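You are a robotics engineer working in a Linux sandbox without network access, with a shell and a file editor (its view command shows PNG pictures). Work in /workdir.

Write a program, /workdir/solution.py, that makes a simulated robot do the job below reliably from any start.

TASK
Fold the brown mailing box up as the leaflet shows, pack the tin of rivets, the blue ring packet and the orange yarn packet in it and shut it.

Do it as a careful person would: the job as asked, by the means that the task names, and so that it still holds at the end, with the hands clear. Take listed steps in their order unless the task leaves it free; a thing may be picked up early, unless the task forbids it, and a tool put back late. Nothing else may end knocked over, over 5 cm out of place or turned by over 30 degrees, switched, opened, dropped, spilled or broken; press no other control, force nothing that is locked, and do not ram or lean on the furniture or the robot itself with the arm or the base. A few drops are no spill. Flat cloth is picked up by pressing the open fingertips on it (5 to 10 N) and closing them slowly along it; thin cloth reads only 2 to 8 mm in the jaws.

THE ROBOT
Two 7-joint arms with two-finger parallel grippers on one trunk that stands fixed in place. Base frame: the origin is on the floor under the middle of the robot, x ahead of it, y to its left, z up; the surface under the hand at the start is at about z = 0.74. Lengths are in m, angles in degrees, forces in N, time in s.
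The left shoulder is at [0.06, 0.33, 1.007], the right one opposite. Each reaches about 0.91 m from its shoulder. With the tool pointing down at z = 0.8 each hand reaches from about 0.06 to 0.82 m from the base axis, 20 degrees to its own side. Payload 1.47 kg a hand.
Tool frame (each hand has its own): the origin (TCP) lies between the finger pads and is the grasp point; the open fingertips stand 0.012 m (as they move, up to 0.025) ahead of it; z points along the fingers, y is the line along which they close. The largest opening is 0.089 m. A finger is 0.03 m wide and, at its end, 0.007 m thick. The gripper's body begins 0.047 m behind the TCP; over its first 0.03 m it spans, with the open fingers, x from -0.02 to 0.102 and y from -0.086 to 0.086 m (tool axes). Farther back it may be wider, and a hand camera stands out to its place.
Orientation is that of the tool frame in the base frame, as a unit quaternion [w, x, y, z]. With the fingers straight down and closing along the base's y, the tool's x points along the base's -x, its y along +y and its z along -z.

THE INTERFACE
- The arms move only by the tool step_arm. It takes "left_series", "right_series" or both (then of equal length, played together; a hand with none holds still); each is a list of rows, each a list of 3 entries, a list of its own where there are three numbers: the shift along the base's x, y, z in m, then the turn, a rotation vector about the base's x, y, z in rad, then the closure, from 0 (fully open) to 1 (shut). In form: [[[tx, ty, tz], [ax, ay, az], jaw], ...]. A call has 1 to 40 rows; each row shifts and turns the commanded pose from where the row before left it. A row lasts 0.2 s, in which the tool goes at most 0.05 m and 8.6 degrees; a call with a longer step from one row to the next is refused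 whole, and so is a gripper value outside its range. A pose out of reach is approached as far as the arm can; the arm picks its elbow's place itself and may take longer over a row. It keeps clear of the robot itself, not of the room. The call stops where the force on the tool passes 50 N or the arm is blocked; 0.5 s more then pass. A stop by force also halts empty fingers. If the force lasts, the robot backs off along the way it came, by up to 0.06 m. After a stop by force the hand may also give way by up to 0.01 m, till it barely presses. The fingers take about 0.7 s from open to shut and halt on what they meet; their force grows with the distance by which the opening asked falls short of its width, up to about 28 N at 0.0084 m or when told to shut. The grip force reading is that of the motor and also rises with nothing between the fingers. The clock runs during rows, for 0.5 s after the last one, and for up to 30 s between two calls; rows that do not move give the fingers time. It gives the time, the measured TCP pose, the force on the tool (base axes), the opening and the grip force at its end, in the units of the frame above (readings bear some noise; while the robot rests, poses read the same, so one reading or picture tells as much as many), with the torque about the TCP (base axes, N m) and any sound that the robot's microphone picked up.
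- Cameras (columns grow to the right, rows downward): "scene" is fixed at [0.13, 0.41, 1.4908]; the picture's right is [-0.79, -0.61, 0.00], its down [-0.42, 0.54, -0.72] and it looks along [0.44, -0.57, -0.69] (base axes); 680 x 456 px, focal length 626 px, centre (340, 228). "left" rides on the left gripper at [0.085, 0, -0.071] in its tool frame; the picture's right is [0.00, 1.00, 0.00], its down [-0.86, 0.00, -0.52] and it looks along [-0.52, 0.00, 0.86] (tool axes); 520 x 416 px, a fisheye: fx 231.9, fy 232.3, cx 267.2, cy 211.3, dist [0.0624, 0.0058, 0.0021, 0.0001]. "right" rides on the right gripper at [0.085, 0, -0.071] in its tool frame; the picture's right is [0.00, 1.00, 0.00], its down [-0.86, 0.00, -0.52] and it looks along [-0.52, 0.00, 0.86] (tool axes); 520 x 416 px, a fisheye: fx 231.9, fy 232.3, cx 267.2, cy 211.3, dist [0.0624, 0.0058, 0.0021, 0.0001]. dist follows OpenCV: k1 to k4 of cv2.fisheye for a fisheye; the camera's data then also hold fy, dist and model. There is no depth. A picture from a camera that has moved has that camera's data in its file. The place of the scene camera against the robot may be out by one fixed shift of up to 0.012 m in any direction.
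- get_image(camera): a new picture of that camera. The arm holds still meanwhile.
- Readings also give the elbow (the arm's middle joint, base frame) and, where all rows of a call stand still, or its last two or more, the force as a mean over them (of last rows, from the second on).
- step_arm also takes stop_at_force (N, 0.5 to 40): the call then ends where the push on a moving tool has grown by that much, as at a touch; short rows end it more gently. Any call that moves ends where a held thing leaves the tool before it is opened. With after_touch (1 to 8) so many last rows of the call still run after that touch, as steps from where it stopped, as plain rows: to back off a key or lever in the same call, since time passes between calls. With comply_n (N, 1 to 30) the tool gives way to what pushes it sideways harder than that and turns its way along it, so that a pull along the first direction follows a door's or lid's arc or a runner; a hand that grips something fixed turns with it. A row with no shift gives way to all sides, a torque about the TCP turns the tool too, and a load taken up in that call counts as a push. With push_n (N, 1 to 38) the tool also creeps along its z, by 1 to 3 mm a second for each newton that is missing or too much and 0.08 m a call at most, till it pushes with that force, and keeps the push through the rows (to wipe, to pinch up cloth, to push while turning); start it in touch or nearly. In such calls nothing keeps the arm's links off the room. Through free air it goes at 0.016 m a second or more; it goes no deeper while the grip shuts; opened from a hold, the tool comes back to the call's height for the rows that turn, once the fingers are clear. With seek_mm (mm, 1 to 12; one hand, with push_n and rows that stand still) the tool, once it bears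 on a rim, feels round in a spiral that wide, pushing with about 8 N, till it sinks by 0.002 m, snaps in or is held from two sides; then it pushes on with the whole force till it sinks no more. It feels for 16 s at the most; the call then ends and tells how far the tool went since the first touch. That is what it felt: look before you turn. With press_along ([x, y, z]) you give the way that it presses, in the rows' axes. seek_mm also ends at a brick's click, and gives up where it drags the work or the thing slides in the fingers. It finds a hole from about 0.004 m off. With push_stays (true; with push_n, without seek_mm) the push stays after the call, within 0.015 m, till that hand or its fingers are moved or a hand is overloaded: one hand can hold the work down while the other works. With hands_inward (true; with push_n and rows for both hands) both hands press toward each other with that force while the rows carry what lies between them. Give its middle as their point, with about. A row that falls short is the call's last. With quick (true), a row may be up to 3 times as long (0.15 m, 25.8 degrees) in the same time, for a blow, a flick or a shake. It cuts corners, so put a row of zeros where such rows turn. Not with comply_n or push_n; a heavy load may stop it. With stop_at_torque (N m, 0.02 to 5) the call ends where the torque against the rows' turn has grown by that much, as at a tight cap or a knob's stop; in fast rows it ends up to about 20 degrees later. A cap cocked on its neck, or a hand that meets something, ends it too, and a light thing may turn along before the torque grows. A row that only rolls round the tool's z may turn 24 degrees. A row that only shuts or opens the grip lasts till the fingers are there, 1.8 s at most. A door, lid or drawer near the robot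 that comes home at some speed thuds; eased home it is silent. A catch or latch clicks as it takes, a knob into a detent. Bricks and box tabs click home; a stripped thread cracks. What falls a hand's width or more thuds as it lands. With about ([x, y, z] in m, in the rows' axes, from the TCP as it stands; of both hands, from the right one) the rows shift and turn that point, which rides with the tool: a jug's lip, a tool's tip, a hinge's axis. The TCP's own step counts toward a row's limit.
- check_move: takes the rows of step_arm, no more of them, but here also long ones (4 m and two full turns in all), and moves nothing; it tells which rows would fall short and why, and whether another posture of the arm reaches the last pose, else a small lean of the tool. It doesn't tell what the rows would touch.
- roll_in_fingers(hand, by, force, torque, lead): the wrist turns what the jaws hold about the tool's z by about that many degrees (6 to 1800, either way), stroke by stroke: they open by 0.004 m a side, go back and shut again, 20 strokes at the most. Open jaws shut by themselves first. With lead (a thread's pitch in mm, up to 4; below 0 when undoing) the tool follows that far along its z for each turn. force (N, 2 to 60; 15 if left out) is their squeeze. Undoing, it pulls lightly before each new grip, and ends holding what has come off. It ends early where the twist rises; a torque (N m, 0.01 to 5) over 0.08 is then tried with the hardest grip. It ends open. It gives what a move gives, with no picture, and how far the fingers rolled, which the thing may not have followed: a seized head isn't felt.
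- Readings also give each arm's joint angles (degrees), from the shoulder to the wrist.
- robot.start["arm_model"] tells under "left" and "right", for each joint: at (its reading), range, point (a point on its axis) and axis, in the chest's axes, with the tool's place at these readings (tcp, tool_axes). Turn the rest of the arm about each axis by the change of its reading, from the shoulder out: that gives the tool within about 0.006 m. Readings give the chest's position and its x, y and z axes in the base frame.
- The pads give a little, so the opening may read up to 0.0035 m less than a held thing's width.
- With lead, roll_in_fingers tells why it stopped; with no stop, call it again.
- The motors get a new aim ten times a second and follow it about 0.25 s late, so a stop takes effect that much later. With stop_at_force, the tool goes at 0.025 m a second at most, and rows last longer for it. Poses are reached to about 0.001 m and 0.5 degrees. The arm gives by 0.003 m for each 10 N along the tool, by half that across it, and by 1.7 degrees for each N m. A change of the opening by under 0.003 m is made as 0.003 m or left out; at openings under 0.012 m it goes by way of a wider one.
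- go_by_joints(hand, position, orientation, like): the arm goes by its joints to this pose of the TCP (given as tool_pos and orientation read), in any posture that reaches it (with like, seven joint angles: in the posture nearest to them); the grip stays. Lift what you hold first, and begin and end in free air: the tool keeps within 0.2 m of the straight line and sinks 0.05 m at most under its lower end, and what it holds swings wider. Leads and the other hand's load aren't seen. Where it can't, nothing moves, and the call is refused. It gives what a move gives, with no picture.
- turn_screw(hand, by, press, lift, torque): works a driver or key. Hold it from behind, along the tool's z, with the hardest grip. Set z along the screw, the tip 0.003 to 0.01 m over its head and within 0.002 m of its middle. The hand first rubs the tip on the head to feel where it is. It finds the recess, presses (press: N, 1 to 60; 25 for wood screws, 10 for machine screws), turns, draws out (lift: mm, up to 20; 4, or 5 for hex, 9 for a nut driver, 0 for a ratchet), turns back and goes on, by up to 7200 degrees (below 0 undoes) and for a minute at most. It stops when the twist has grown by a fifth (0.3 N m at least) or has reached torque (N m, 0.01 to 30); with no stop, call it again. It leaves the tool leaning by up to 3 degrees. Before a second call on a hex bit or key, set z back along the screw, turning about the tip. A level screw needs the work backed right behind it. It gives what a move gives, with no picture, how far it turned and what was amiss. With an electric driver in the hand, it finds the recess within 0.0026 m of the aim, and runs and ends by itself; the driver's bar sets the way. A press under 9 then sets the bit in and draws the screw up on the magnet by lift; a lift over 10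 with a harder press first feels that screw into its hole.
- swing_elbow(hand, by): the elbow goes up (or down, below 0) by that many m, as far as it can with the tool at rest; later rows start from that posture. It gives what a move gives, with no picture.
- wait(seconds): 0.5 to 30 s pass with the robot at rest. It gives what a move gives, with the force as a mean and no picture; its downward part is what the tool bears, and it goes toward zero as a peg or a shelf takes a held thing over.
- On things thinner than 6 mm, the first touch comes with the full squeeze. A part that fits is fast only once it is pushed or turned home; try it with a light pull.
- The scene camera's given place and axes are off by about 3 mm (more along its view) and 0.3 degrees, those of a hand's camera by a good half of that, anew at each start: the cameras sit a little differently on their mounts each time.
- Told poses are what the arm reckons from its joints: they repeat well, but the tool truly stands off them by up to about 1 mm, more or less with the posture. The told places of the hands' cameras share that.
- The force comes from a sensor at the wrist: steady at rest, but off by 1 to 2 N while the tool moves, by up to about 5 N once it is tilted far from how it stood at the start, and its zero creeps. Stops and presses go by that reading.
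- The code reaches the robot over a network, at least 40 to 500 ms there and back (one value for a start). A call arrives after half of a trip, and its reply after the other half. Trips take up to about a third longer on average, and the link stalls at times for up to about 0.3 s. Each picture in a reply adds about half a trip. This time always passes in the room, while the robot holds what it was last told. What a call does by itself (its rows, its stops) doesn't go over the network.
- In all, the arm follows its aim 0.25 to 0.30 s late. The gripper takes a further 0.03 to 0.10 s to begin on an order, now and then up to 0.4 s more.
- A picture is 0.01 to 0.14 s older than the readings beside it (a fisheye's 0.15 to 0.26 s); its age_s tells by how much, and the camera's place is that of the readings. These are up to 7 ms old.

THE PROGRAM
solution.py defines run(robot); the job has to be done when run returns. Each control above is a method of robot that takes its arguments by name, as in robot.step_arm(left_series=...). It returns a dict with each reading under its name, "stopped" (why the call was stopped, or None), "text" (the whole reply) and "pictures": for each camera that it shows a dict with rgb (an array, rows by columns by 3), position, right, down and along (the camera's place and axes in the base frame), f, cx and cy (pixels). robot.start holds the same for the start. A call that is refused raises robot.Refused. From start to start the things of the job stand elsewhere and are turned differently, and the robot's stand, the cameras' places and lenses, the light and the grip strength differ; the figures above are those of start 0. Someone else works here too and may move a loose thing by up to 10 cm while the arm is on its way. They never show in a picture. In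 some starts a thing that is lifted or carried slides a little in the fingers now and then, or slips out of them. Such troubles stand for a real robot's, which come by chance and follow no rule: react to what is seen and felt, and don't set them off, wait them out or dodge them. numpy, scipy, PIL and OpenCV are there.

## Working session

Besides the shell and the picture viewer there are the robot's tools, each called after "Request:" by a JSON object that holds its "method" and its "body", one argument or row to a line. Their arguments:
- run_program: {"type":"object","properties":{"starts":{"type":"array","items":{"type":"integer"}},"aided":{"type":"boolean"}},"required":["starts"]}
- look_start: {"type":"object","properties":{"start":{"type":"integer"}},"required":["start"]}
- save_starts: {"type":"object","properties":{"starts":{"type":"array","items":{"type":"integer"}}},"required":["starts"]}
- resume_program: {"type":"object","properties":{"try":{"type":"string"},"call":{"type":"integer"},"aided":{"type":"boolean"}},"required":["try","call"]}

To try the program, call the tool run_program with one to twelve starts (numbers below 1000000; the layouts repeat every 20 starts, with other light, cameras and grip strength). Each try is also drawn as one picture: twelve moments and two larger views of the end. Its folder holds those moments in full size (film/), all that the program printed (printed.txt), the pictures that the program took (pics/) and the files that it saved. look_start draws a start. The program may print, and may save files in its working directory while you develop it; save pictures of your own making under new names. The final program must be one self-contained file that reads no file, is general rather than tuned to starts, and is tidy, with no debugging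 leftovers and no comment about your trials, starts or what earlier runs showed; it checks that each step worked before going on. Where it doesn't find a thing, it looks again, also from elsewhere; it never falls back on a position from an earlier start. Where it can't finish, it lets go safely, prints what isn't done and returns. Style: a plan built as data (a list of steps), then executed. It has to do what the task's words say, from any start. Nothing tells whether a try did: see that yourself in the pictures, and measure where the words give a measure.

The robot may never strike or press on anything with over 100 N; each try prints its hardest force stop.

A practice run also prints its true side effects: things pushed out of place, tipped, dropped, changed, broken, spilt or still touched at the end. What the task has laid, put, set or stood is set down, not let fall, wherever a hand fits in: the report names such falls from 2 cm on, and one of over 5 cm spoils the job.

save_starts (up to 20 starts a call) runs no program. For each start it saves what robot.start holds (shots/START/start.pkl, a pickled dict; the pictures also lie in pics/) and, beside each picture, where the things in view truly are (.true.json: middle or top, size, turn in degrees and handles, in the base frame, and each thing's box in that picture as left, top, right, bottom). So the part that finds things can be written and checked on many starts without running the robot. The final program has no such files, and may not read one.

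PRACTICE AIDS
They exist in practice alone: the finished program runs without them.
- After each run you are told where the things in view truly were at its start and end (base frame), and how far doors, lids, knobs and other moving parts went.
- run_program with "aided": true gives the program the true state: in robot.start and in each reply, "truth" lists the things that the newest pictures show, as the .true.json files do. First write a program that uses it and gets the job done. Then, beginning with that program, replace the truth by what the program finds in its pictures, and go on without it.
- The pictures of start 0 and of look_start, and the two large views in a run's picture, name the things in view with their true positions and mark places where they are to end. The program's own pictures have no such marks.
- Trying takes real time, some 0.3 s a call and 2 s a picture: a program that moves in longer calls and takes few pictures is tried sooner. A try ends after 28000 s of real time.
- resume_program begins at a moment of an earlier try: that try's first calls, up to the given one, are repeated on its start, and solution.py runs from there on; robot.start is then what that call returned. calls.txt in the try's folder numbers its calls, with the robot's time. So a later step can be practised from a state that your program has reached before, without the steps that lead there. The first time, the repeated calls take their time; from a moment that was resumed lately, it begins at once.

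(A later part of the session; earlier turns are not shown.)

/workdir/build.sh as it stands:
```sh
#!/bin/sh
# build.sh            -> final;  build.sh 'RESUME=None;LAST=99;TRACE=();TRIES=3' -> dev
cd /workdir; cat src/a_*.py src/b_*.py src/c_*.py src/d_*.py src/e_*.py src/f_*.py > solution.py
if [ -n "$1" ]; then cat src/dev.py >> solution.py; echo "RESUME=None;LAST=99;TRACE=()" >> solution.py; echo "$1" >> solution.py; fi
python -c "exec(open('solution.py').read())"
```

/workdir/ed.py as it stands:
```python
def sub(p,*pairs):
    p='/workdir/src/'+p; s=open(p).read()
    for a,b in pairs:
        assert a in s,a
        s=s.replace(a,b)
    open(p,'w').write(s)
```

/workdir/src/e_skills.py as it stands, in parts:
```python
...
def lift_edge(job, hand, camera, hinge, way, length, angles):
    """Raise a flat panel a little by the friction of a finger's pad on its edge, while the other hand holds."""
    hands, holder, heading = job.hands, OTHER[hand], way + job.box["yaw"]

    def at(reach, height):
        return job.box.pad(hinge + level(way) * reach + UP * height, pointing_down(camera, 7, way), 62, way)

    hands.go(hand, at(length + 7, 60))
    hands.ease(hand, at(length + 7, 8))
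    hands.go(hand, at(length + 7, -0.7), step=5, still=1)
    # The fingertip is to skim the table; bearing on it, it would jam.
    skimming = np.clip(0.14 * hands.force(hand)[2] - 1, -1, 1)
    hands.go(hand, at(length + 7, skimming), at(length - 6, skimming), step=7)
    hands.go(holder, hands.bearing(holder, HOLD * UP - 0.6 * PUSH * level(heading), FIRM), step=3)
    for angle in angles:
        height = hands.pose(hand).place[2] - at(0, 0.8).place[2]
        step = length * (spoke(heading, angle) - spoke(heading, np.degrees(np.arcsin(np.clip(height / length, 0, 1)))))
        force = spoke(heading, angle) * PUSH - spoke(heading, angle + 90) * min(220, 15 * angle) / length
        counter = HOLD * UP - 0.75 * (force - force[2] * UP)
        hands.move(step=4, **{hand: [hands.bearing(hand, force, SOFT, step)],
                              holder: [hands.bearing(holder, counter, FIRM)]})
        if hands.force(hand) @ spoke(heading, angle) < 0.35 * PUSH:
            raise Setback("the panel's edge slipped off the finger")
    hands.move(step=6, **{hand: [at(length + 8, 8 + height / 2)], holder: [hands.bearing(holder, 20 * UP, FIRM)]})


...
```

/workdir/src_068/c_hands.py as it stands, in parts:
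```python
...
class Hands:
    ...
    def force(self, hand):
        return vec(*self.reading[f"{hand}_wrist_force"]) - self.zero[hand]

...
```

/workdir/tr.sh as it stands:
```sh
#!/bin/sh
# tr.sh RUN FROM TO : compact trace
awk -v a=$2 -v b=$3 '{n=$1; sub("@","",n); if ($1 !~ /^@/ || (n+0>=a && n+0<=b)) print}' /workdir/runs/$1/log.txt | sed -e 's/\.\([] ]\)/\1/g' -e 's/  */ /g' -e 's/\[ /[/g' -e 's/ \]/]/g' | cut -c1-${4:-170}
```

Request:
{"method": "run_program", "body": {
  "starts": [100,114,118,109,49,204],
  "aided": true
}}

```text
start 100: the program ran to its end; ended at 227 s after 117 calls; force stops 0; side effects: none; picture: runs/071_start100/film.png
truly, at the start (base frame, m): brown mailing box middle [0.569, -0.113, 0.741], turned 158.0 degrees; tin of rivets middle [0.588, 0.152, 0.754], turned -38.0 degrees; brown mailing box inside top [0.568, -0.114, 0.743], turned 158.0 degrees; blue ring packet middle [0.638, 0.215, 0.754], turned -38.0 degrees; orange yarn packet middle [0.686, 0.276, 0.754], turned -38.0 degrees; brown mailing box right back ear middle [0.441, -0.167, 0.741], turned to 0.0 degrees (shut 90.0, open 0.0); brown mailing box right side middle [0.477, -0.076, 0.741], turned to 0.0 degrees (shut 90.0, open 0.0); brown mailing box right lid wing middle [0.413, -0.262, 0.741], turned to 0.0 degrees (shut 90.0, open 0.0); brown mailing box back wall middle [0.532, -0.205, 0.741], turned to -0.0 degrees (shut 90.0, open 0.0); brown mailing box lid middle [0.497, -0.292, 0.741], turned to 0.0 degrees (shut 90.0, open 0.0); brown mailing box right front ear middle [0.515, 0.019, 0.741], turned to -0.0 degrees (shut 90.0, open 0.0); brown mailing box left back ear middle [0.624, -0.241, 0.741], turned to 0.0 degrees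 (shut 90.0, open 0.0); brown mailing box lid flap middle [0.464, -0.375, 0.741], turned to 0.0 degrees (shut 90.0, open 0.0); brown mailing box left lid wing middle [0.579, -0.328, 0.741], turned to 0.0 degrees (shut 90.0, open 0.0); brown mailing box front wall middle [0.606, -0.02, 0.741], turned to -0.0 degrees (shut 90.0, open 0.0); brown mailing box left side middle [0.661, -0.149, 0.741], turned to -0.0 degrees (shut 90.0, open 0.0)
truly, at the end (base frame, m): brown mailing box middle [0.553, -0.131, 0.742], turned 179.0 degrees; tin of rivets middle [0.588, 0.152, 0.754], turned -38.0 degrees; brown mailing box inside top [0.553, -0.132, 0.743], turned 179.0 degrees; blue ring packet middle [0.638, 0.215, 0.754], turned -38.0 degrees; orange yarn packet middle [0.686, 0.276, 0.754], turned -38.0 degrees; brown mailing box right back ear middle [0.467, -0.227, 0.763], turned to 0.0 degrees (shut 90.0, open 0.0); brown mailing box right front ear middle [0.472, -0.027, 0.763], turned to 0.0 degrees (shut 90.0, open 0.0); brown mailing box left back ear middle [0.634, -0.231, 0.763], turned to 0.1 degrees (shut 90.0, open 0.0); brown mailing box left front ear middle [0.639, -0.031, 0.763], turned to 0.0 degrees (shut 90.0, open 0.0); brown mailing box inner wall middle [0.556, 0.02, 0.742], turned to -0.0 degrees (shut 90.0, open 0.0); brown mailing box wall top middle [0.556, -0.006, 0.742], turned to -0.0 degrees (shut 90.0, open 0.0); brown mailing box back wall middle [0.55, -0.23, 0.742], turned to 0.0 degrees (shut 90.0, open 0.0); brown mailing box front wall middle [0.555, -0.031, 0.742], turned to 0.1 degrees (shut 90.0, open 0.0); brown mailing box lid middle [0.548, -0.324, 0.742], turned to -0.1 degrees (shut 90.0, open 0.0); brown mailing box right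 side middle [0.469, -0.129, 0.763], turned to 72.6 degrees (shut 90.0, open 0.0); brown mailing box right lid wing middle [0.459, -0.325, 0.742], turned to 0.1 degrees (shut 90.0, open 0.0)
truly, parts that move: brown mailing box right back ear turns from 90 (shut) to 0 (open) degrees: 0 at the start, 0 to 0.1 on the way, 0 at the end; brown mailing box right side turns from 90 (shut) to 0 (open) degrees: 0 at the start, 0 to 124 on the way, 72.6 at the end; brown mailing box right lid wing turns from 90 (shut) to 0 (open) degrees: 0 at the start, 0 to 0.1 on the way, 0.1 at the end; brown mailing box back wall turns from 90 (shut) to 0 (open) degrees: -0 at the start, -0 to 0.1 on the way, 0 at the end; brown mailing box lid turns from 90 (shut) to 0 (open) degrees: 0 at the start, -0.1 to 0 on the way, -0.1 at the end; brown mailing box right front ear turns from 90 (shut) to 0 (open) degrees: -0 at the start, -0 to -0 on the way, 0 at the end; brown mailing box left back ear turns from 90 (shut) to 0 (open) degrees: 0 at the start, 0 to 0.1 on the way, 0.1 at the end; brown mailing box lid flap turns from 90 (shut) to 0 (open) degrees: 0 at the start, 0 to 0.1 on the way, 0.1 at the end

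start 114: the program ran to its end; ended at 199 s after 106 calls; force stops 0; side effects: none; picture: runs/071_start114/film.png
truly, at the start (base frame, m): brown mailing box middle [0.496, -0.154, 0.741], turned -180.0 degrees; tin of rivets middle [0.502, 0.196, 0.754], turned -89.0 degrees; brown mailing box inside top [0.496, -0.156, 0.743], turned -180.0 degrees; blue ring packet middle [0.582, 0.197, 0.754], turned -89.0 degrees; orange yarn packet middle [0.66, 0.198, 0.754], turned -89.0 degrees; brown mailing box right side middle [0.397, -0.155, 0.741], turned to -0.0 degrees (shut 90.0, open 0.0); brown mailing box right back ear middle [0.398, -0.253, 0.741], turned to 0.0 degrees (shut 90.0, open 0.0); brown mailing box back wall middle [0.497, -0.253, 0.741], turned to -0.0 degrees (shut 90.0, open 0.0); brown mailing box right front ear middle [0.396, -0.053, 0.741], turned to -0.0 degrees (shut 90.0, open 0.0); brown mailing box right lid wing middle [0.408, -0.351, 0.741], turned to 0.0 degrees (shut 90.0, open 0.0); brown mailing box front wall middle [0.496, -0.055, 0.741], turned to -0.0 degrees (shut 90.0, open 0.0); brown mailing box lid middle [0.497, -0.347, 0.741], turned to 0.0 degrees (shut 90.0, open 0.0); small picking board middle [0.582, 0.197, 0.743], turned -89.0 degrees; brown mailing box left side middle [0.595, -0.153, 0.741], turned to -0.0 degrees (shut 90.0, open 0.0); brown mailing box wall top middle [0.495, -0.029, 0.741], turned to -0.0 degrees (shut 90.0, open 0.0); brown mailing box left back ear middle [0.596, -0.252, 0.741], turned to 0.0 degrees (shut 90.0, open 0.0)
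truly, at the end (base frame, m): brown mailing box middle [0.421, -0.129, 0.741], turned -178.0 degrees; tin of rivets middle [0.502, 0.196, 0.754], turned -89.0 degrees; brown mailing box inside top [0.422, -0.131, 0.743], turned -178.0 degrees; blue ring packet middle [0.582, 0.197, 0.754], turned -89.0 degrees; orange yarn packet middle [0.66, 0.198, 0.754], turned -89.0 degrees; brown mailing box right back ear middle [0.341, -0.23, 0.763], turned to 0.1 degrees (shut 90.0, open 0.0); brown mailing box right front ear middle [0.336, -0.029, 0.763], turned to 0.0 degrees (shut 90.0, open 0.0); brown mailing box left back ear middle [0.507, -0.225, 0.763], turned to 0.1 degrees (shut 90.0, open 0.0); brown mailing box left front ear middle [0.501, -0.025, 0.763], turned to 0.0 degrees (shut 90.0, open 0.0); brown mailing box inner wall middle [0.418, 0.022, 0.742], turned to -0.0 degrees (shut 90.0, open 0.0); brown mailing box wall top middle [0.418, -0.004, 0.742], turned to -0.0 degrees (shut 90.0, open 0.0); brown mailing box back wall middle [0.424, -0.228, 0.741], turned to 0.0 degrees (shut 90.0, open 0.0); brown mailing box front wall middle [0.419, -0.03, 0.742], turned to 0.0 degrees (shut 90.0, open 0.0); brown mailing box lid middle [0.427, -0.322, 0.741], turned to -0.0 degrees (shut 90.0, open 0.0); brown mailing box right side middle [0.338, -0.131, 0.763], turned to 72.4 degrees (shut 90.0, open 0.0); brown mailing box right lid wing middle [0.338, -0.327, 0.742], turned to 0.1 degrees (shut 90.0, open 0.0)
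truly, parts that move: brown mailing box right side turns from 90 (shut) to 0 (open) degrees: -0 at the start, -0 to 123.7 on the way, 72.4 at the end; brown mailing box right back ear turns from 90 (shut) to 0 (open) degrees: 0 at the start, 0 to 0.2 on the way, 0.1 at the end; brown mailing box back wall turns from 90 (shut) to 0 (open) degrees: -0 at the start, -0 to 0.1 on the way, 0 at the end; brown mailing box right front ear turns from 90 (shut) to 0 (open) degrees: -0 at the start, -0 to -0 on the way, 0 at the end; brown mailing box right lid wing turns from 90 (shut) to 0 (open) degrees: 0 at the start, 0 to 0.1 on the way, 0.1 at the end; brown mailing box front wall turns from 90 (shut) to 0 (open) degrees: -0 at the start, -0 to -0 on the way, 0 at the end; brown mailing box lid turns from 90 (shut) to 0 (open) degrees: 0 at the start, -0.1 to 0 on the way, -0 at the end; brown mailing box left side turns from 90 (shut) to 0 (open) degrees: -0 at the start, -0 to 126.5 on the way, 74.3 at the end

start 118: the program ran to its end; ended at 230 s after 118 calls; force stops 0; side effects: none; picture: runs/071_start118/film.png
truly, at the start (base frame, m): brown mailing box middle [0.623, -0.187, 0.741], turned 169.0 degrees; tin of rivets middle [0.613, 0.102, 0.754], turned 77.0 degrees; brown mailing box inside top [0.623, -0.188, 0.743], turned 169.0 degrees; blue ring packet middle [0.535, 0.12, 0.754], turned 77.0 degrees; orange yarn packet middle [0.459, 0.138, 0.754], turned 77.0 degrees; small picking board middle [0.535, 0.12, 0.743], turned 77.0 degrees; brown mailing box right side middle [0.526, -0.167, 0.741], turned to -0.0 degrees (shut 90.0, open 0.0); brown mailing box right back ear middle [0.507, -0.264, 0.741], turned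 to 0.0 degrees (shut 90.0, open 0.0); brown mailing box right front ear middle [0.546, -0.068, 0.741], turned to -0.0 degrees (shut 90.0, open 0.0); brown mailing box right lid wing middle [0.498, -0.362, 0.741], turned to 0.0 degrees (shut 90.0, open 0.0); brown mailing box back wall middle [0.604, -0.284, 0.741], turned to -0.0 degrees (shut 90.0, open 0.0); red club t-shirt middle [0.561, 0.378, 0.77], its own corners (two of the hem, then the upper outer ends) [[0.527, 0.362, 0.747], [0.554, 0.36, 0.741], [0.619, 0.292, 0.741], [0.533, 0.478, 0.741]], the middle of its top edge [0.604, 0.404, 0.741], 21% lying open; brown mailing box inner wall middle [0.652, -0.039, 0.741], turned to 0.0 degrees (shut 90.0, open 0.0); brown mailing box front wall middle [0.642, -0.089, 0.741], turned to -0.0 degrees (shut 90.0, open 0.0); brown mailing box wall top middle [0.647, -0.064, 0.741], turned to -0.0 degrees (shut 90.0, open 0.0); brown mailing box lid middle [0.586, -0.376, 0.741], turned to 0.0 degrees (shut 90.0, open 0.0)
truly, at the end (base frame, m): brown mailing box middle [0.45, -0.13, 0.741], turned 179.0 degrees; tin of rivets middle [0.613, 0.102, 0.754], turned 77.0 degrees; brown mailing box inside top [0.45, -0.131, 0.743], turned 179.0 degrees; blue ring packet middle [0.535, 0.12, 0.754], turned 77.0 degrees; orange yarn packet middle [0.459, 0.138, 0.754], turned 77.0 degrees; brown mailing box right back ear middle [0.367, -0.228, 0.763], turned to 0.1 degrees (shut 90.0, open 0.0); brown mailing box right front ear middle [0.368, -0.027, 0.763], turned to 0.0 degrees (shut 90.0, open 0.0); brown mailing box left back ear middle [0.531, -0.229, 0.763], turned to 0.2 degrees (shut 90.0, open 0.0); brown mailing box left front ear middle [0.533, -0.029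, 0.763], turned to 0.1 degrees (shut 90.0, open 0.0); brown mailing box inner wall middle [0.451, 0.021, 0.742], turned to -0.0 degrees (shut 90.0, open 0.0); brown mailing box wall top middle [0.451, -0.005, 0.742], turned to -0.0 degrees (shut 90.0, open 0.0); brown mailing box back wall middle [0.449, -0.229, 0.742], turned to 0.0 degrees (shut 90.0, open 0.0); brown mailing box front wall middle [0.451, -0.03, 0.742], turned to 0.1 degrees (shut 90.0, open 0.0); brown mailing box lid middle [0.448, -0.323, 0.742], turned to -0.0 degrees (shut 90.0, open 0.0); brown mailing box right side middle [0.367, -0.129, 0.763], turned to 75.4 degrees (shut 90.0, open 0.0); brown mailing box right lid wing middle [0.359, -0.325, 0.742], turned to 0.1 degrees (shut 90.0, open 0.0)
truly, parts that move: brown mailing box right side turns from 90 (shut) to 0 (open) degrees: -0 at the start, -0 to 128.6 on the way, 75.4 at the end; brown mailing box right back ear turns from 90 (shut) to 0 (open) degrees: 0 at the start, 0 to 0.1 on the way, 0.1 at the end; brown mailing box right front ear turns from 90 (shut) to 0 (open) degrees: -0 at the start, -0 to -0 on the way, 0 at the end; brown mailing box right lid wing turns from 90 (shut) to 0 (open) degrees: 0 at the start, 0 to 0.2 on the way, 0.1 at the end; brown mailing box back wall turns from 90 (shut) to 0 (open) degrees: -0 at the start, -0 to 0.1 on the way, 0 at the end; brown mailing box inner wall turns from 90 (shut) to 0 (open) degrees: 0 at the start, 0 to 0 on the way, -0 at the end; brown mailing box front wall turns from 90 (shut) to 0 (open) degrees: -0 at the start, -0 to 0.1 on the way, 0.1 at the end; brown mailing box wall top turns from 90 (shut) to 0 (open) degrees: -0 at the start, -0 to -0 on the way, -0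 at the end

start 109: the program ran to its end; ended at 185 s after 95 calls; force stops 0; side effects: none; picture: runs/071_start109/film.png
truly, at the start (base frame, m): brown mailing box middle [0.402, -0.054, 0.741], turned 178.0 degrees; tin of rivets middle [0.366, 0.262, 0.754], turned -78.0 degrees; brown mailing box inside top [0.402, -0.056, 0.743], turned 178.0 degrees; blue ring packet middle [0.444, 0.278, 0.754], turned -78.0 degrees; orange yarn packet middle [0.52, 0.294, 0.754], turned -78.0 degrees; small picking board middle [0.444, 0.278, 0.743], turned -78.0 degrees; red club t-shirt middle [0.461, 0.528, 0.77], its own corners (two of the hem, then the upper outer ends) [[0.427, 0.512, 0.747], [0.454, 0.51, 0.741], [0.519, 0.442, 0.741], [0.433, 0.628, 0.741]], the middle of its top edge [0.503, 0.554, 0.741], 21% lying open; brown mailing box left front ear middle [0.504, 0.044, 0.741], turned to -0.0 degrees (shut 90.0, open 0.0); brown mailing box front wall middle [0.405, 0.045, 0.741], turned to -0.0 degrees (shut 90.0, open 0.0); brown mailing box left side middle [0.501, -0.058, 0.741], turned to 0.0 degrees (shut 90.0, open 0.0); brown mailing box wall top middle [0.406, 0.071, 0.741], turned to -0.0 degrees (shut 90.0, open 0.0); brown mailing box inner wall middle [0.407, 0.096, 0.741], turned to 0.0 degrees (shut 90.0, open 0.0); box folding leaflet middle [0.702, -0.087, 0.873], turned -94.0 degrees; brown mailing box right front ear middle [0.306, 0.051, 0.741], turned to -0.0 degrees (shut 90.0, open 0.0); brown mailing box left back ear middle [0.497, -0.156, 0.741], turned to 0.0 degrees (shut 90.0, open 0.0); brown mailing box right side middle [0.303, -0.051, 0.741], turned to 0.0 degrees (shut 90.0, open 0.0)
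truly, at the end (base frame, m): brown mailing box middle [0.421, -0.13, 0.742], turned -178.0 degrees; tin of rivets middle [0.366, 0.262, 0.754], turned -78.0 degrees; brown mailing box inside top [0.421, -0.131, 0.743], turned -178.0 degrees; blue ring packet middle [0.444, 0.278, 0.754], turned -78.0 degrees; orange yarn packet middle [0.52, 0.294, 0.754], turned -78.0 degrees; brown mailing box right back ear middle [0.341, -0.231, 0.763], turned to 0.1 degrees (shut 90.0, open 0.0); brown mailing box right front ear middle [0.336, -0.03, 0.763], turned to 0.0 degrees (shut 90.0, open 0.0); brown mailing box left back ear middle [0.506, -0.226, 0.763], turned to 0.2 degrees (shut 90.0, open 0.0); brown mailing box left front ear middle [0.501, -0.026, 0.763], turned to 0.0 degrees (shut 90.0, open 0.0); brown mailing box wall top middle [0.418, -0.005, 0.742], turned to -0.0 degrees (shut 90.0, open 0.0); brown mailing box inner wall middle [0.417, 0.021, 0.742], turned to -0.0 degrees (shut 90.0, open 0.0); brown mailing box back wall middle [0.424, -0.229, 0.742], turned to 0.1 degrees (shut 90.0, open 0.0); brown mailing box front wall middle [0.418, -0.03, 0.742], turned to 0.0 degrees (shut 90.0, open 0.0); brown mailing box lid middle [0.426, -0.323, 0.742], turned to -0.1 degrees (shut 90.0, open 0.0); brown mailing box right side middle [0.339, -0.132, 0.763], turned to 74.4 degrees (shut 90.0, open 0.0); brown mailing box right lid wing middle [0.337, -0.328, 0.742], turned to 0.1 degrees (shut 90.0, open 0.0)
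truly, parts that move: brown mailing box left front ear turns from 90 (shut) to 0 (open) degrees: -0 at the start, -0 to -0 on the way, 0 at the end; brown mailing box front wall turns from 90 (shut) to 0 (open) degrees: -0 at the start, -0 to 0.1 on the way, 0 at the end; brown mailing box left side turns from 90 (shut) to 0 (open) degrees: 0 at the start, 0 to 126.1 on the way, 73.9 at the end; brown mailing box wall top turns from 90 (shut) to 0 (open) degrees: -0 at the start, -0 to -0 on the way, -0 at the end; brown mailing box inner wall turns from 90 (shut) to 0 (open) degrees: 0 at the start, 0 to 0 on the way, -0 at the end; brown mailing box right front ear turns from 90 (shut) to 0 (open) degrees: -0 at the start, -0 to -0 on the way, 0 at the end; brown mailing box left back ear turns from 90 (shut) to 0 (open) degrees: 0 at the start, 0 to 0.2 on the way, 0.2 at the end; brown mailing box right side turns from 90 (shut) to 0 (open) degrees: 0 at the start, 0 to 127.1 on the way, 74.4 at the end

start 49: the program ran to its end; ended at 180 s after 95 calls; force stops 0; side effects: none; picture: runs/071_start49/film.png
truly, at the start (base frame, m): brown mailing box middle [0.402, -0.054, 0.741], turned 178.0 degrees; tin of rivets middle [0.366, 0.262, 0.754], turned -78.0 degrees; brown mailing box inside top [0.402, -0.056, 0.743], turned 178.0 degrees; blue ring packet middle [0.444, 0.278, 0.754], turned -78.0 degrees; orange yarn packet middle [0.52, 0.294, 0.754], turned -78.0 degrees; red club t-shirt middle [0.461, 0.528, 0.77], its own corners (two of the hem, then the upper outer ends) [[0.427, 0.512, 0.747], [0.454, 0.51, 0.741], [0.519, 0.442, 0.741], [0.433, 0.628, 0.741]], the middle of its top edge [0.503, 0.554, 0.741],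 21% lying open; brown mailing box left side middle [0.501, -0.058, 0.741], turned to 0.0 degrees (shut 90.0, open 0.0); brown mailing box left front ear middle [0.504, 0.044, 0.741], turned to -0.0 degrees (shut 90.0, open 0.0); small picking board middle [0.444, 0.278, 0.743], turned -78.0 degrees; brown mailing box front wall middle [0.405, 0.045, 0.741], turned to -0.0 degrees (shut 90.0, open 0.0); brown mailing box wall top middle [0.406, 0.071, 0.741], turned to -0.0 degrees (shut 90.0, open 0.0); box folding leaflet middle [0.702, -0.087, 0.873], turned -94.0 degrees; brown mailing box inner wall middle [0.407, 0.096, 0.741], turned to 0.0 degrees (shut 90.0, open 0.0); brown mailing box left back ear middle [0.497, -0.156, 0.741], turned to 0.0 degrees (shut 90.0, open 0.0); brown mailing box back wall middle [0.398, -0.154, 0.741], turned to -0.0 degrees (shut 90.0, open 0.0); brown mailing box right side middle [0.303, -0.051, 0.741], turned to 0.0 degrees (shut 90.0, open 0.0)
truly, at the end (base frame, m): brown mailing box middle [0.427, -0.136, 0.742], turned -178.0 degrees; tin of rivets middle [0.366, 0.262, 0.754], turned -78.0 degrees; brown mailing box inside top [0.427, -0.138, 0.743], turned -178.0 degrees; blue ring packet middle [0.444, 0.278, 0.754], turned -78.0 degrees; orange yarn packet middle [0.52, 0.294, 0.754], turned -78.0 degrees; brown mailing box right back ear middle [0.347, -0.237, 0.763], turned to 0.1 degrees (shut 90.0, open 0.0); brown mailing box right front ear middle [0.341, -0.037, 0.763], turned to 0.0 degrees (shut 90.0, open 0.0); brown mailing box left back ear middle [0.512, -0.233, 0.763], turned to 0.3 degrees (shut 90.0, open 0.0); brown mailing box back wall middle [0.43, -0.236, 0.742], turned to -0.0 degrees (shut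 90.0, open 0.0); brown mailing box inner wall middle [0.423, 0.014, 0.742], turned to -0.0 degrees (shut 90.0, open 0.0); brown mailing box wall top middle [0.424, -0.011, 0.742], turned to -0.0 degrees (shut 90.0, open 0.0); brown mailing box left front ear middle [0.507, -0.032, 0.763], turned to 0.0 degrees (shut 90.0, open 0.0); brown mailing box front wall middle [0.424, -0.037, 0.742], turned to 0.1 degrees (shut 90.0, open 0.0); brown mailing box lid middle [0.432, -0.33, 0.742], turned to -0.0 degrees (shut 90.0, open 0.0); brown mailing box right side middle [0.344, -0.139, 0.763], turned to 72.3 degrees (shut 90.0, open 0.0); brown mailing box right lid wing middle [0.344, -0.335, 0.742], turned to 0.2 degrees (shut 90.0, open 0.0)
truly, parts that move: brown mailing box left side turns from 90 (shut) to 0 (open) degrees: 0 at the start, 0 to 126.4 on the way, 74.1 at the end; brown mailing box left front ear turns from 90 (shut) to 0 (open) degrees: -0 at the start, -0 to -0 on the way, 0 at the end; brown mailing box front wall turns from 90 (shut) to 0 (open) degrees: -0 at the start, -0 to 0.1 on the way, 0.1 at the end; brown mailing box wall top turns from 90 (shut) to 0 (open) degrees: -0 at the start, -0 to -0 on the way, -0 at the end; brown mailing box inner wall turns from 90 (shut) to 0 (open) degrees: 0 at the start, 0 to 0 on the way, -0 at the end; brown mailing box left back ear turns from 90 (shut) to 0 (open) degrees: 0 at the start, 0 to 0.3 on the way, 0.3 at the end; brown mailing box back wall turns from 90 (shut) to 0 (open) degrees: -0 at the start, -0 to 0.1 on the way, -0 at the end; brown mailing box right side turns from 90 (shut) to 0 (open) degrees: 0 at the start, 0 to 123.7 on the way, 72.3 at the end

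start 204: the program ran to its end; ended at 214 s after 115 calls; force stops 0; side effects: none; picture: runs/071_start204/film.png
truly, at the start (base frame, m): brown mailing box middle [0.665, -0.262, 0.741], turned -173.0 degrees; tin of rivets middle [0.517, 0.032, 0.754], turned -40.0 degrees; brown mailing box inside top [0.665, -0.263, 0.743], turned -173.0 degrees; blue ring packet middle [0.569, 0.093, 0.754], turned -40.0 degrees; orange yarn packet middle [0.619, 0.153, 0.754], turned -40.0 degrees; small picking board middle [0.569, 0.093, 0.743], turned -40.0 degrees; brown mailing box right side middle [0.566, -0.275, 0.741], turned to -0.0 degrees (shut 90.0, open 0.0); brown mailing box right back ear middle [0.579, -0.372, 0.741], turned to 0.0 degrees (shut 90.0, open 0.0); brown mailing box right front ear middle [0.553, -0.174, 0.741], turned to -0.0 degrees (shut 90.0, open 0.0); brown mailing box right lid wing middle [0.602, -0.468, 0.741], turned to 0.0 degrees (shut 90.0, open 0.0); brown mailing box back wall middle [0.677, -0.36, 0.741], turned to -0.0 degrees (shut 90.0, open 0.0); brown mailing box front wall middle [0.652, -0.163, 0.741], turned to -0.0 degrees (shut 90.0, open 0.0); brown mailing box wall top middle [0.648, -0.138, 0.741], turned to -0.0 degrees (shut 90.0, open 0.0); brown mailing box inner wall middle [0.645, -0.112, 0.741], turned to 0.0 degrees (shut 90.0, open 0.0); brown mailing box lid middle [0.69, -0.453, 0.741], turned to 0.0 degrees (shut 90.0, open 0.0); brown mailing box left side middle [0.763, -0.249, 0.741], turned to -0.0 degrees (shut 90.0, open 0.0)
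truly, at the end (base frame, m): brown mailing box middle [0.536, -0.231, 0.742], turned -177.0 degrees; tin of rivets middle [0.517, 0.032, 0.754], turned -40.0 degrees; brown mailing box inside top [0.536, -0.233, 0.743], turned -177.0 degrees; blue ring packet middle [0.569, 0.093, 0.754], turned -40.0 degrees; orange yarn packet middle [0.619, 0.153, 0.754], turned -40.0 degrees; brown mailing box right back ear middle [0.459, -0.334, 0.763], turned to 0.1 degrees (shut 90.0, open 0.0); brown mailing box right front ear middle [0.449, -0.134, 0.763], turned to 0.0 degrees (shut 90.0, open 0.0); brown mailing box left back ear middle [0.623, -0.326, 0.763], turned to 0.2 degrees (shut 90.0, open 0.0); brown mailing box inner wall middle [0.529, -0.081, 0.742], turned to -0.0 degrees (shut 90.0, open 0.0); brown mailing box wall top middle [0.53, -0.106, 0.742], turned to -0.0 degrees (shut 90.0, open 0.0); brown mailing box left front ear middle [0.614, -0.125, 0.763], turned to 0.0 degrees (shut 90.0, open 0.0); brown mailing box back wall middle [0.541, -0.33, 0.742], turned to 0.0 degrees (shut 90.0, open 0.0); brown mailing box front wall middle [0.531, -0.132, 0.742], turned to 0.1 degrees (shut 90.0, open 0.0); brown mailing box lid middle [0.546, -0.424, 0.742], turned to -0.1 degrees (shut 90.0, open 0.0); brown mailing box right side middle [0.454, -0.235, 0.763], turned to 74.0 degrees (shut 90.0, open 0.0); brown mailing box right lid wing middle [0.457, -0.431, 0.742], turned to 0.1 degrees (shut 90.0, open 0.0)
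truly, parts that move: brown mailing box right side turns from 90 (shut) to 0 (open) degrees: -0 at the start, -0 to 126.5 on the way, 74 at the end; brown mailing box right back ear turns from 90 (shut) to 0 (open) degrees: 0 at the start, 0 to 0.1 on the way, 0.1 at the end; brown mailing box right front ear turns from 90 (shut) to 0 (open) degrees: -0 at the start, -0 to -0 on the way, 0 at the end; brown mailing box right lid wing turns from 90 (shut) to 0 (open) degrees: 0 at the start, 0 to 0.1 on the way, 0.1 at the end; brown mailing box back wall turns from 90 (shut) to 0 (open) degrees: -0 at the start, -0 to 0.1 on the way, 0 at the end; brown mailing box front wall turns from 90 (shut) to 0 (open) degrees: -0 at the start, -0 to 0.1 on the way, 0.1 at the end; brown mailing box wall top turns from 90 (shut) to 0 (open) degrees: -0 at the start, -0 to -0 on the way, -0 at the end; brown mailing box inner wall turns from 90 (shut) to 0 (open) degrees: 0 at the start, 0 to 0 on the way, -0 at the end
```

```bash
cd /workdir && for s in 114 118 109 49 204 100; do echo == $s; ./tr.sh 071_start$s 0 999 | grep -v -e drag -e mount | awk '/ r\[/ || !/^ @/ || /stopped/' | awk '!/^[0-4] /' | awk '/r\[-?9[0-9.]* 1[0-9.]* 1[0-9]\./{k=6} k>0||/Could/{print; k--}' | sed -e 's/l\[[^]]*\] g0 //' -e 's/ns=7[0-9.]*//' | cut -c1-130; done
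```

```text
== 114
 @57 F[0.8 -0.8 21.2] r[98.1 12.1 12.2] g62 F[0 0.1 -0.1] err[-0.6 -0.1] -0.2 
 @58 F[-0 -0.4 20.7] r[98.8 12.2 4.1] g64 F[3.7 3.8 10.5] err[-0.6 -0.1] -0.2 
 @59 F[0.2 -0.2 20.6] r[87.7 11.5 4.5] g65 F[7.8 1.9 11.4] err[-0.6 -0.1] -0.2 
 @60 F[-2.7 -0.1 22.2] r[87.7 11.5 4.4] g65 F[7.7 1.9 11.6] err[-0.6 -0.1] -0.2 
 @61 F[-6.9 1.4 22.2] r[86.2 13.2 8.2] g64 F[10.3 -0.9 -0.7] err[-1.6 0.9] 0.5 ns=4.4
 @62 F[-8.8 0 23] r[84.8 14.2 8.9] g65 F[13.8 0.3 -0.6] err[-2.6 0.9] 0.9 ns=5.4
 @87 F[2.1 -2.2 22.6] r[-97.1 12.1 11.7] g62 F[-0.2 0 0.1] err[-0.2 0.8] -0.2 
 @88 F[1.9 -1.9 22.7] r[-97.9 11.7 4.8] g62 F[0.6 -0.1 2.4] err[-0.2 0.8] -0.2 
 @89 F[2.3 -2.3 22.6] r[-89.4 12.2 5.4] g64 F[-8.6 -0.5 -0.5] err[-0.2 0.8] -0.2 
 @90 F[5.8 -2.3 25.4] r[-89.3 12.4 5.5] g64 F[-8.6 -0.3 -0.5] err[-0.2 0.8] -0.2 
 @91 F[8.6 -1.4 27.4] r[-88.6 12.4 8.5] g65 F[-12.9 -0.9 -0.4] err[-0.2 0.8] -0.2  fs=4.9
 @92 F[8.9 -1.3 26] r[-88.1 12.7 9.5] g65 F[-15.4 0.4 -0.7] err[-0.2 0.8] -0.2  fs=6.5
== 118
 @69 F[1.8 -1.7 21.9] r[98.4 11.8 11.9] g62 F[-0 0.4 0] err[-1.2 0.8] 0.2 
 @70 F[1.5 -1.5 21.6] r[98.1 11.9 4.4] g63 F[2.1 2.3 8.1] err[-1.2 0.8] 0.2 
 @71 F[1.2 -1.4 21.5] r[88.2 11.2 4.4] g64 F[7.9 1 10.9] err[-1.2 0.8] 0.2 
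 @72 F[-2.7 0.7 20.7] r[88 11.1 4.3] g64 F[8.3 1.3 11.8] err[-1.2 0.8] 0.2 
 @73 F[-6.8 2.2 21] r[87.1 12.4 7.3] g64 F[10.7 -2.2 -0.7] err[-2.2 0.8] 0.9 ns=3.7
 @74 F[-7.6 -0.1 22.9] r[86.2 12.4 8.6] g65 F[14.5 0.7 -0.3] err[-2.2 0.8] 1.1 ns=5.8
 @99 F[1.4 -0.7 22.1] r[-97.2 12.1 11.9] g62 F[0 0 -0.1] err[-0.9 0.9] 0.2 
 @100 F[1.4 -0.7 22] r[-98.1 11.7 4.8] g62 F[0.6 -0.3 2.1] err[-0.9 0.9] 0.2 
 @101 F[2 -0.7 22.3] r[-89.7 12.8 5.9] g64 F[-8.8 0.3 -0.1] err[-0.9 0.9] 0.0  fs=1.8
 @102 F[6.5 -3.1 26.2] r[-89.6 13 6] g64 F[-8.6 -0.1 -0.5] err[-0.9 0.9] 0.0  fs=2.1
 @103 F[8.4 -2.8 26.9] r[-88.5 13.6 6.8] g65 F[-14.2 0.1 -0.2] err[0.1 0.9] 0.0  fs=3.5
 @104 F[9.9 -1.3 26.7] r[-87.8 13.8 10.1] g65 F[-14.7 0.3 -0.4] err[0.1 0.9] 0.0  fs=7.7
== 109
 @46 F[2.1 -2.1 21.9] r[98.1 11.7 11.4] g62 F[0.2 -0.3 0] err[0.5 0.2] -0.0 
 @47 F[2 -1.9 21.3] r[98.4 12.7 4.1] g63 F[2.4 3.5 8.4] err[0.5 0.2] -0.0 
 @48 F[1.6 -2.3 22.1] r[88.4 11.6 4] g65 F[10 3.8 15.3] err[0.5 0.2] -0.0 
 @49 F[-3.1 2.1 21] r[88.3 11.7 4] g65 F[10.5 2.6 13.4] err[0.5 0.2] -0.0 
 @50 F[-7.2 2 21.2] r[87.2 13.8 9.1] g64 F[8.7 -1.7 -0.9] err[-1.5 0.2] 0.9 ns=5.9
 @51 F[-8.3 1.3 22] r[86 14.4 7.7] g65 F[14.7 1.5 0.3] err[-1.5 0.2] 1.0 ns=4.4
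 @76 F[1.9 -2.3 22.2] r[-97 11.5 12.1] g62 F[-0.2 0.3 -0.2] err[0.2 -0.1] 0.0 
 @77 F[1.8 -2.2 22.2] r[-98.2 11.8 4.7] g62 F[0.4 -0 2.6] err[0.2 -0.1] 0.0 
 @78 F[2 -2.5 22.5] r[-89.3 11.7 5.3] g64 F[-7.1 -0.3 0.3] err[0.2 -0.1] 0.0 
 @79 F[4.6 -2.7 24.8] r[-89.2 11.8 5.3] g64 F[-6.9 -0.2 0.1] err[0.2 -0.1] 0.0 
 @80 F[8 -1.3 27.2] r[-87.5 12.5 8.2] g65 F[-14 0.6 0.3] err[1.2 -0.1] -0.2  fs=4.9
 @81 F[8.8 -1.3 27.4] r[-87.2 13 10.1] g65 F[-14.5 0 -0.1] err[1.2 -0.1] -0.2  fs=7.5
== 49
 @76 F[2.1 -1.9 22.4] r[-97.5 12 11.9] g62 F[-0.1 0.1 0] err[-0.9 0.9] -0.3 
 @77 F[2.2 -1.4 22.5] r[-98.3 12 4.8] g62 F[0.1 0.3 3.1] err[-0.9 1.9] -0.3 
 @78 F[2.3 -1.6 22.5] r[-90.2 12.6 5.5] g64 F[-8.9 -0.6 -0.3] err[-0.9 1.9] -0.3 
 @79 F[4.8 -2 24.7] r[-90.1 12.7 5.6] g64 F[-8.7 -0.4 0] err[-0.9 1.9] -0.3 
 @80 F[8.7 -4 27.8] r[-88.9 12.6 7.8] g65 F[-14 -0.4 -0.3] err[-0.9 1.9] -0.3  fs=4.1
 @81 F[9.2 -1.4 26.4] r[-88.5 13.1 9.7] g65 F[-14.7 0.9 -0.4] err[-0.9 1.9] -0.5  fs=6.7
== 204
 @66 F[1.6 -1.5 20.1] r[97.9 11.4 12.1] g62 F[-0.3 0.4 0.9] err[-2.5 2.2] 0.3 
 @67 F[1.5 -1.4 19.9] r[98 12.2 3.9] g62 F[-0.3 0.6 1.5] err[-2.5 2.2] 0.3 
 @68 F[1.1 -1.2 19.5] r[88.5 11.3 3.6] g64 F[6 0 5.6] err[-2.5 2.2] 0.3 
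 @69 F[-1.6 -0.5 20.8] r[88.4 11.3 3.6] g64 F[6 0 5.7] err[-2.5 2.2] 0.3 
 @70 F[-6.2 2 19.8] r[87.1 11.6 3.2] g64 F[11.2 0 0.8] err[-2.5 2.2] 0.4 
 @71 F[-7.9 1.4 21.7] r[86 11.8 7.4] g65 F[14.5 0.4 0.3] err[-3.6 1.2] 0.9 ns=5.6
 @96 F[3.3 -3.9 21.1] r[-97.9 12.5 11.8] g62 F[-0.1 -0.1 -0.2] err[-1.6 2.1] 0.1 
 @97 F[3 -3.6 21.1] r[-98.5 11.8 3.8] g62 F[0.2 0.4 1] err[-2.6 2.1] 0.1 
 @98 F[3.4 -3.5 21.2] r[-89.7 12 5.4] g64 F[-9.5 0 -0.1] err[-1.6 2.1] 0.1  fs=2.9
 @99 F[5.6 -2.5 22.7] r[-89.7 12.1 5.4] g64 F[-9.4 0.1 0] err[-1.6 2.1] 0.1  fs=2.9
 @100 F[8.3 -2.4 24.4] r[-88.8 12.2 7.1] g65 F[-13.6 0.8 -0.2] err[-1.6 2.1] 0.2  fs=5.2
 @101 F[9.7 -2.9 25.1] r[-87.5 13.3 10.8] g65 F[-14.2 -0.2 -0.6] err[-1.5 3.1] -0.0  fs=10.2
== 100
 @68 F[2.4 -1.1 20.6] r[97.6 13 11.3] g62 F[0.4 -0.3 0.3] err[-2 -0.1] 0.4 
 @69 F[2.3 -1.2 20.7] r[97.6 12.9 3.5] g62 F[0.2 1.4 1.8] err[-2 -0.1] 0.4 
 @70 F[1.9 -0.8 20.2] r[87.8 11.8 3.3] g63 F[4.9 -0.2 3.5] err[-2 -0.1] 0.4 
 @71 F[-2.6 0.3 20.8] r[87.8 11.8 3.4] g63 F[5 -0.2 3.5] err[-2 -0.1] 0.4 
 @72 F[-7.5 1.6 20.5] r[86.5 11.8 3] g65 F[13.1 0.2 2.7] err[-3 -0.1] 0.6 
 @73 F[-9.1 1.5 20.8] r[84.9 12.7 7.3] g65 F[13 1 -0.5] err[-4 -0.2] 1.0 ns=5.4
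 @98 F[3.2 -1.9 21.2] r[-97.7 11.7 11.6] g62 F[-0.5 0.5 -0.3] err[-0.9 -0.2] 0.2 
 @99 F[3.1 -1.9 21.2] r[-97 12 3] g62 F[0.1 0.4 0.3] err[-0.9 -0.2] 0.2 
 @100 F[3.5 -2.1 21.3] r[-89.4 12.5 5.7] g64 F[-8.6 -0.7 -0.5] err[-0.9 -0.2] 0.0  fs=4.2
 @101 F[6.1 -3.3 24.1] r[-89.3 12.7 5.7] g64 F[-8.2 -0.5 -0.2] err[-0.9 -0.2] 0.0  fs=4.2
 @102 F[9.6 -2.7 26.1] r[-87.8 13.6 7.4] g65 F[-13.9 -0.4 -0.3] err[0.1 0.8] -0.2  fs=7.1
 @103 F[10.2 -2.1 26.6] r[-87.2 13.4 10.1] g65 F[-14.1 -0.3 -0.2] err[0.1 0.8] -0.2  fs=10.5
```

```bash
cd /workdir && python - <<'E'
from ed import sub
sub('e_skills.py',("np.clip(0.14 * hands.force(hand)[2] - 1, -1, 1)","np.clip(0.22 * hands.force(hand)[2] - 1.3, -1, 0.9)"))
E
./build.sh 'LAST=9;TRACE=(9,);SPLIT=False;DIGITS=1;SHOW=["front wall","wall top","inner wall","near side","far side","near front ear","far front ear"]'
```

```text
(no output)
```

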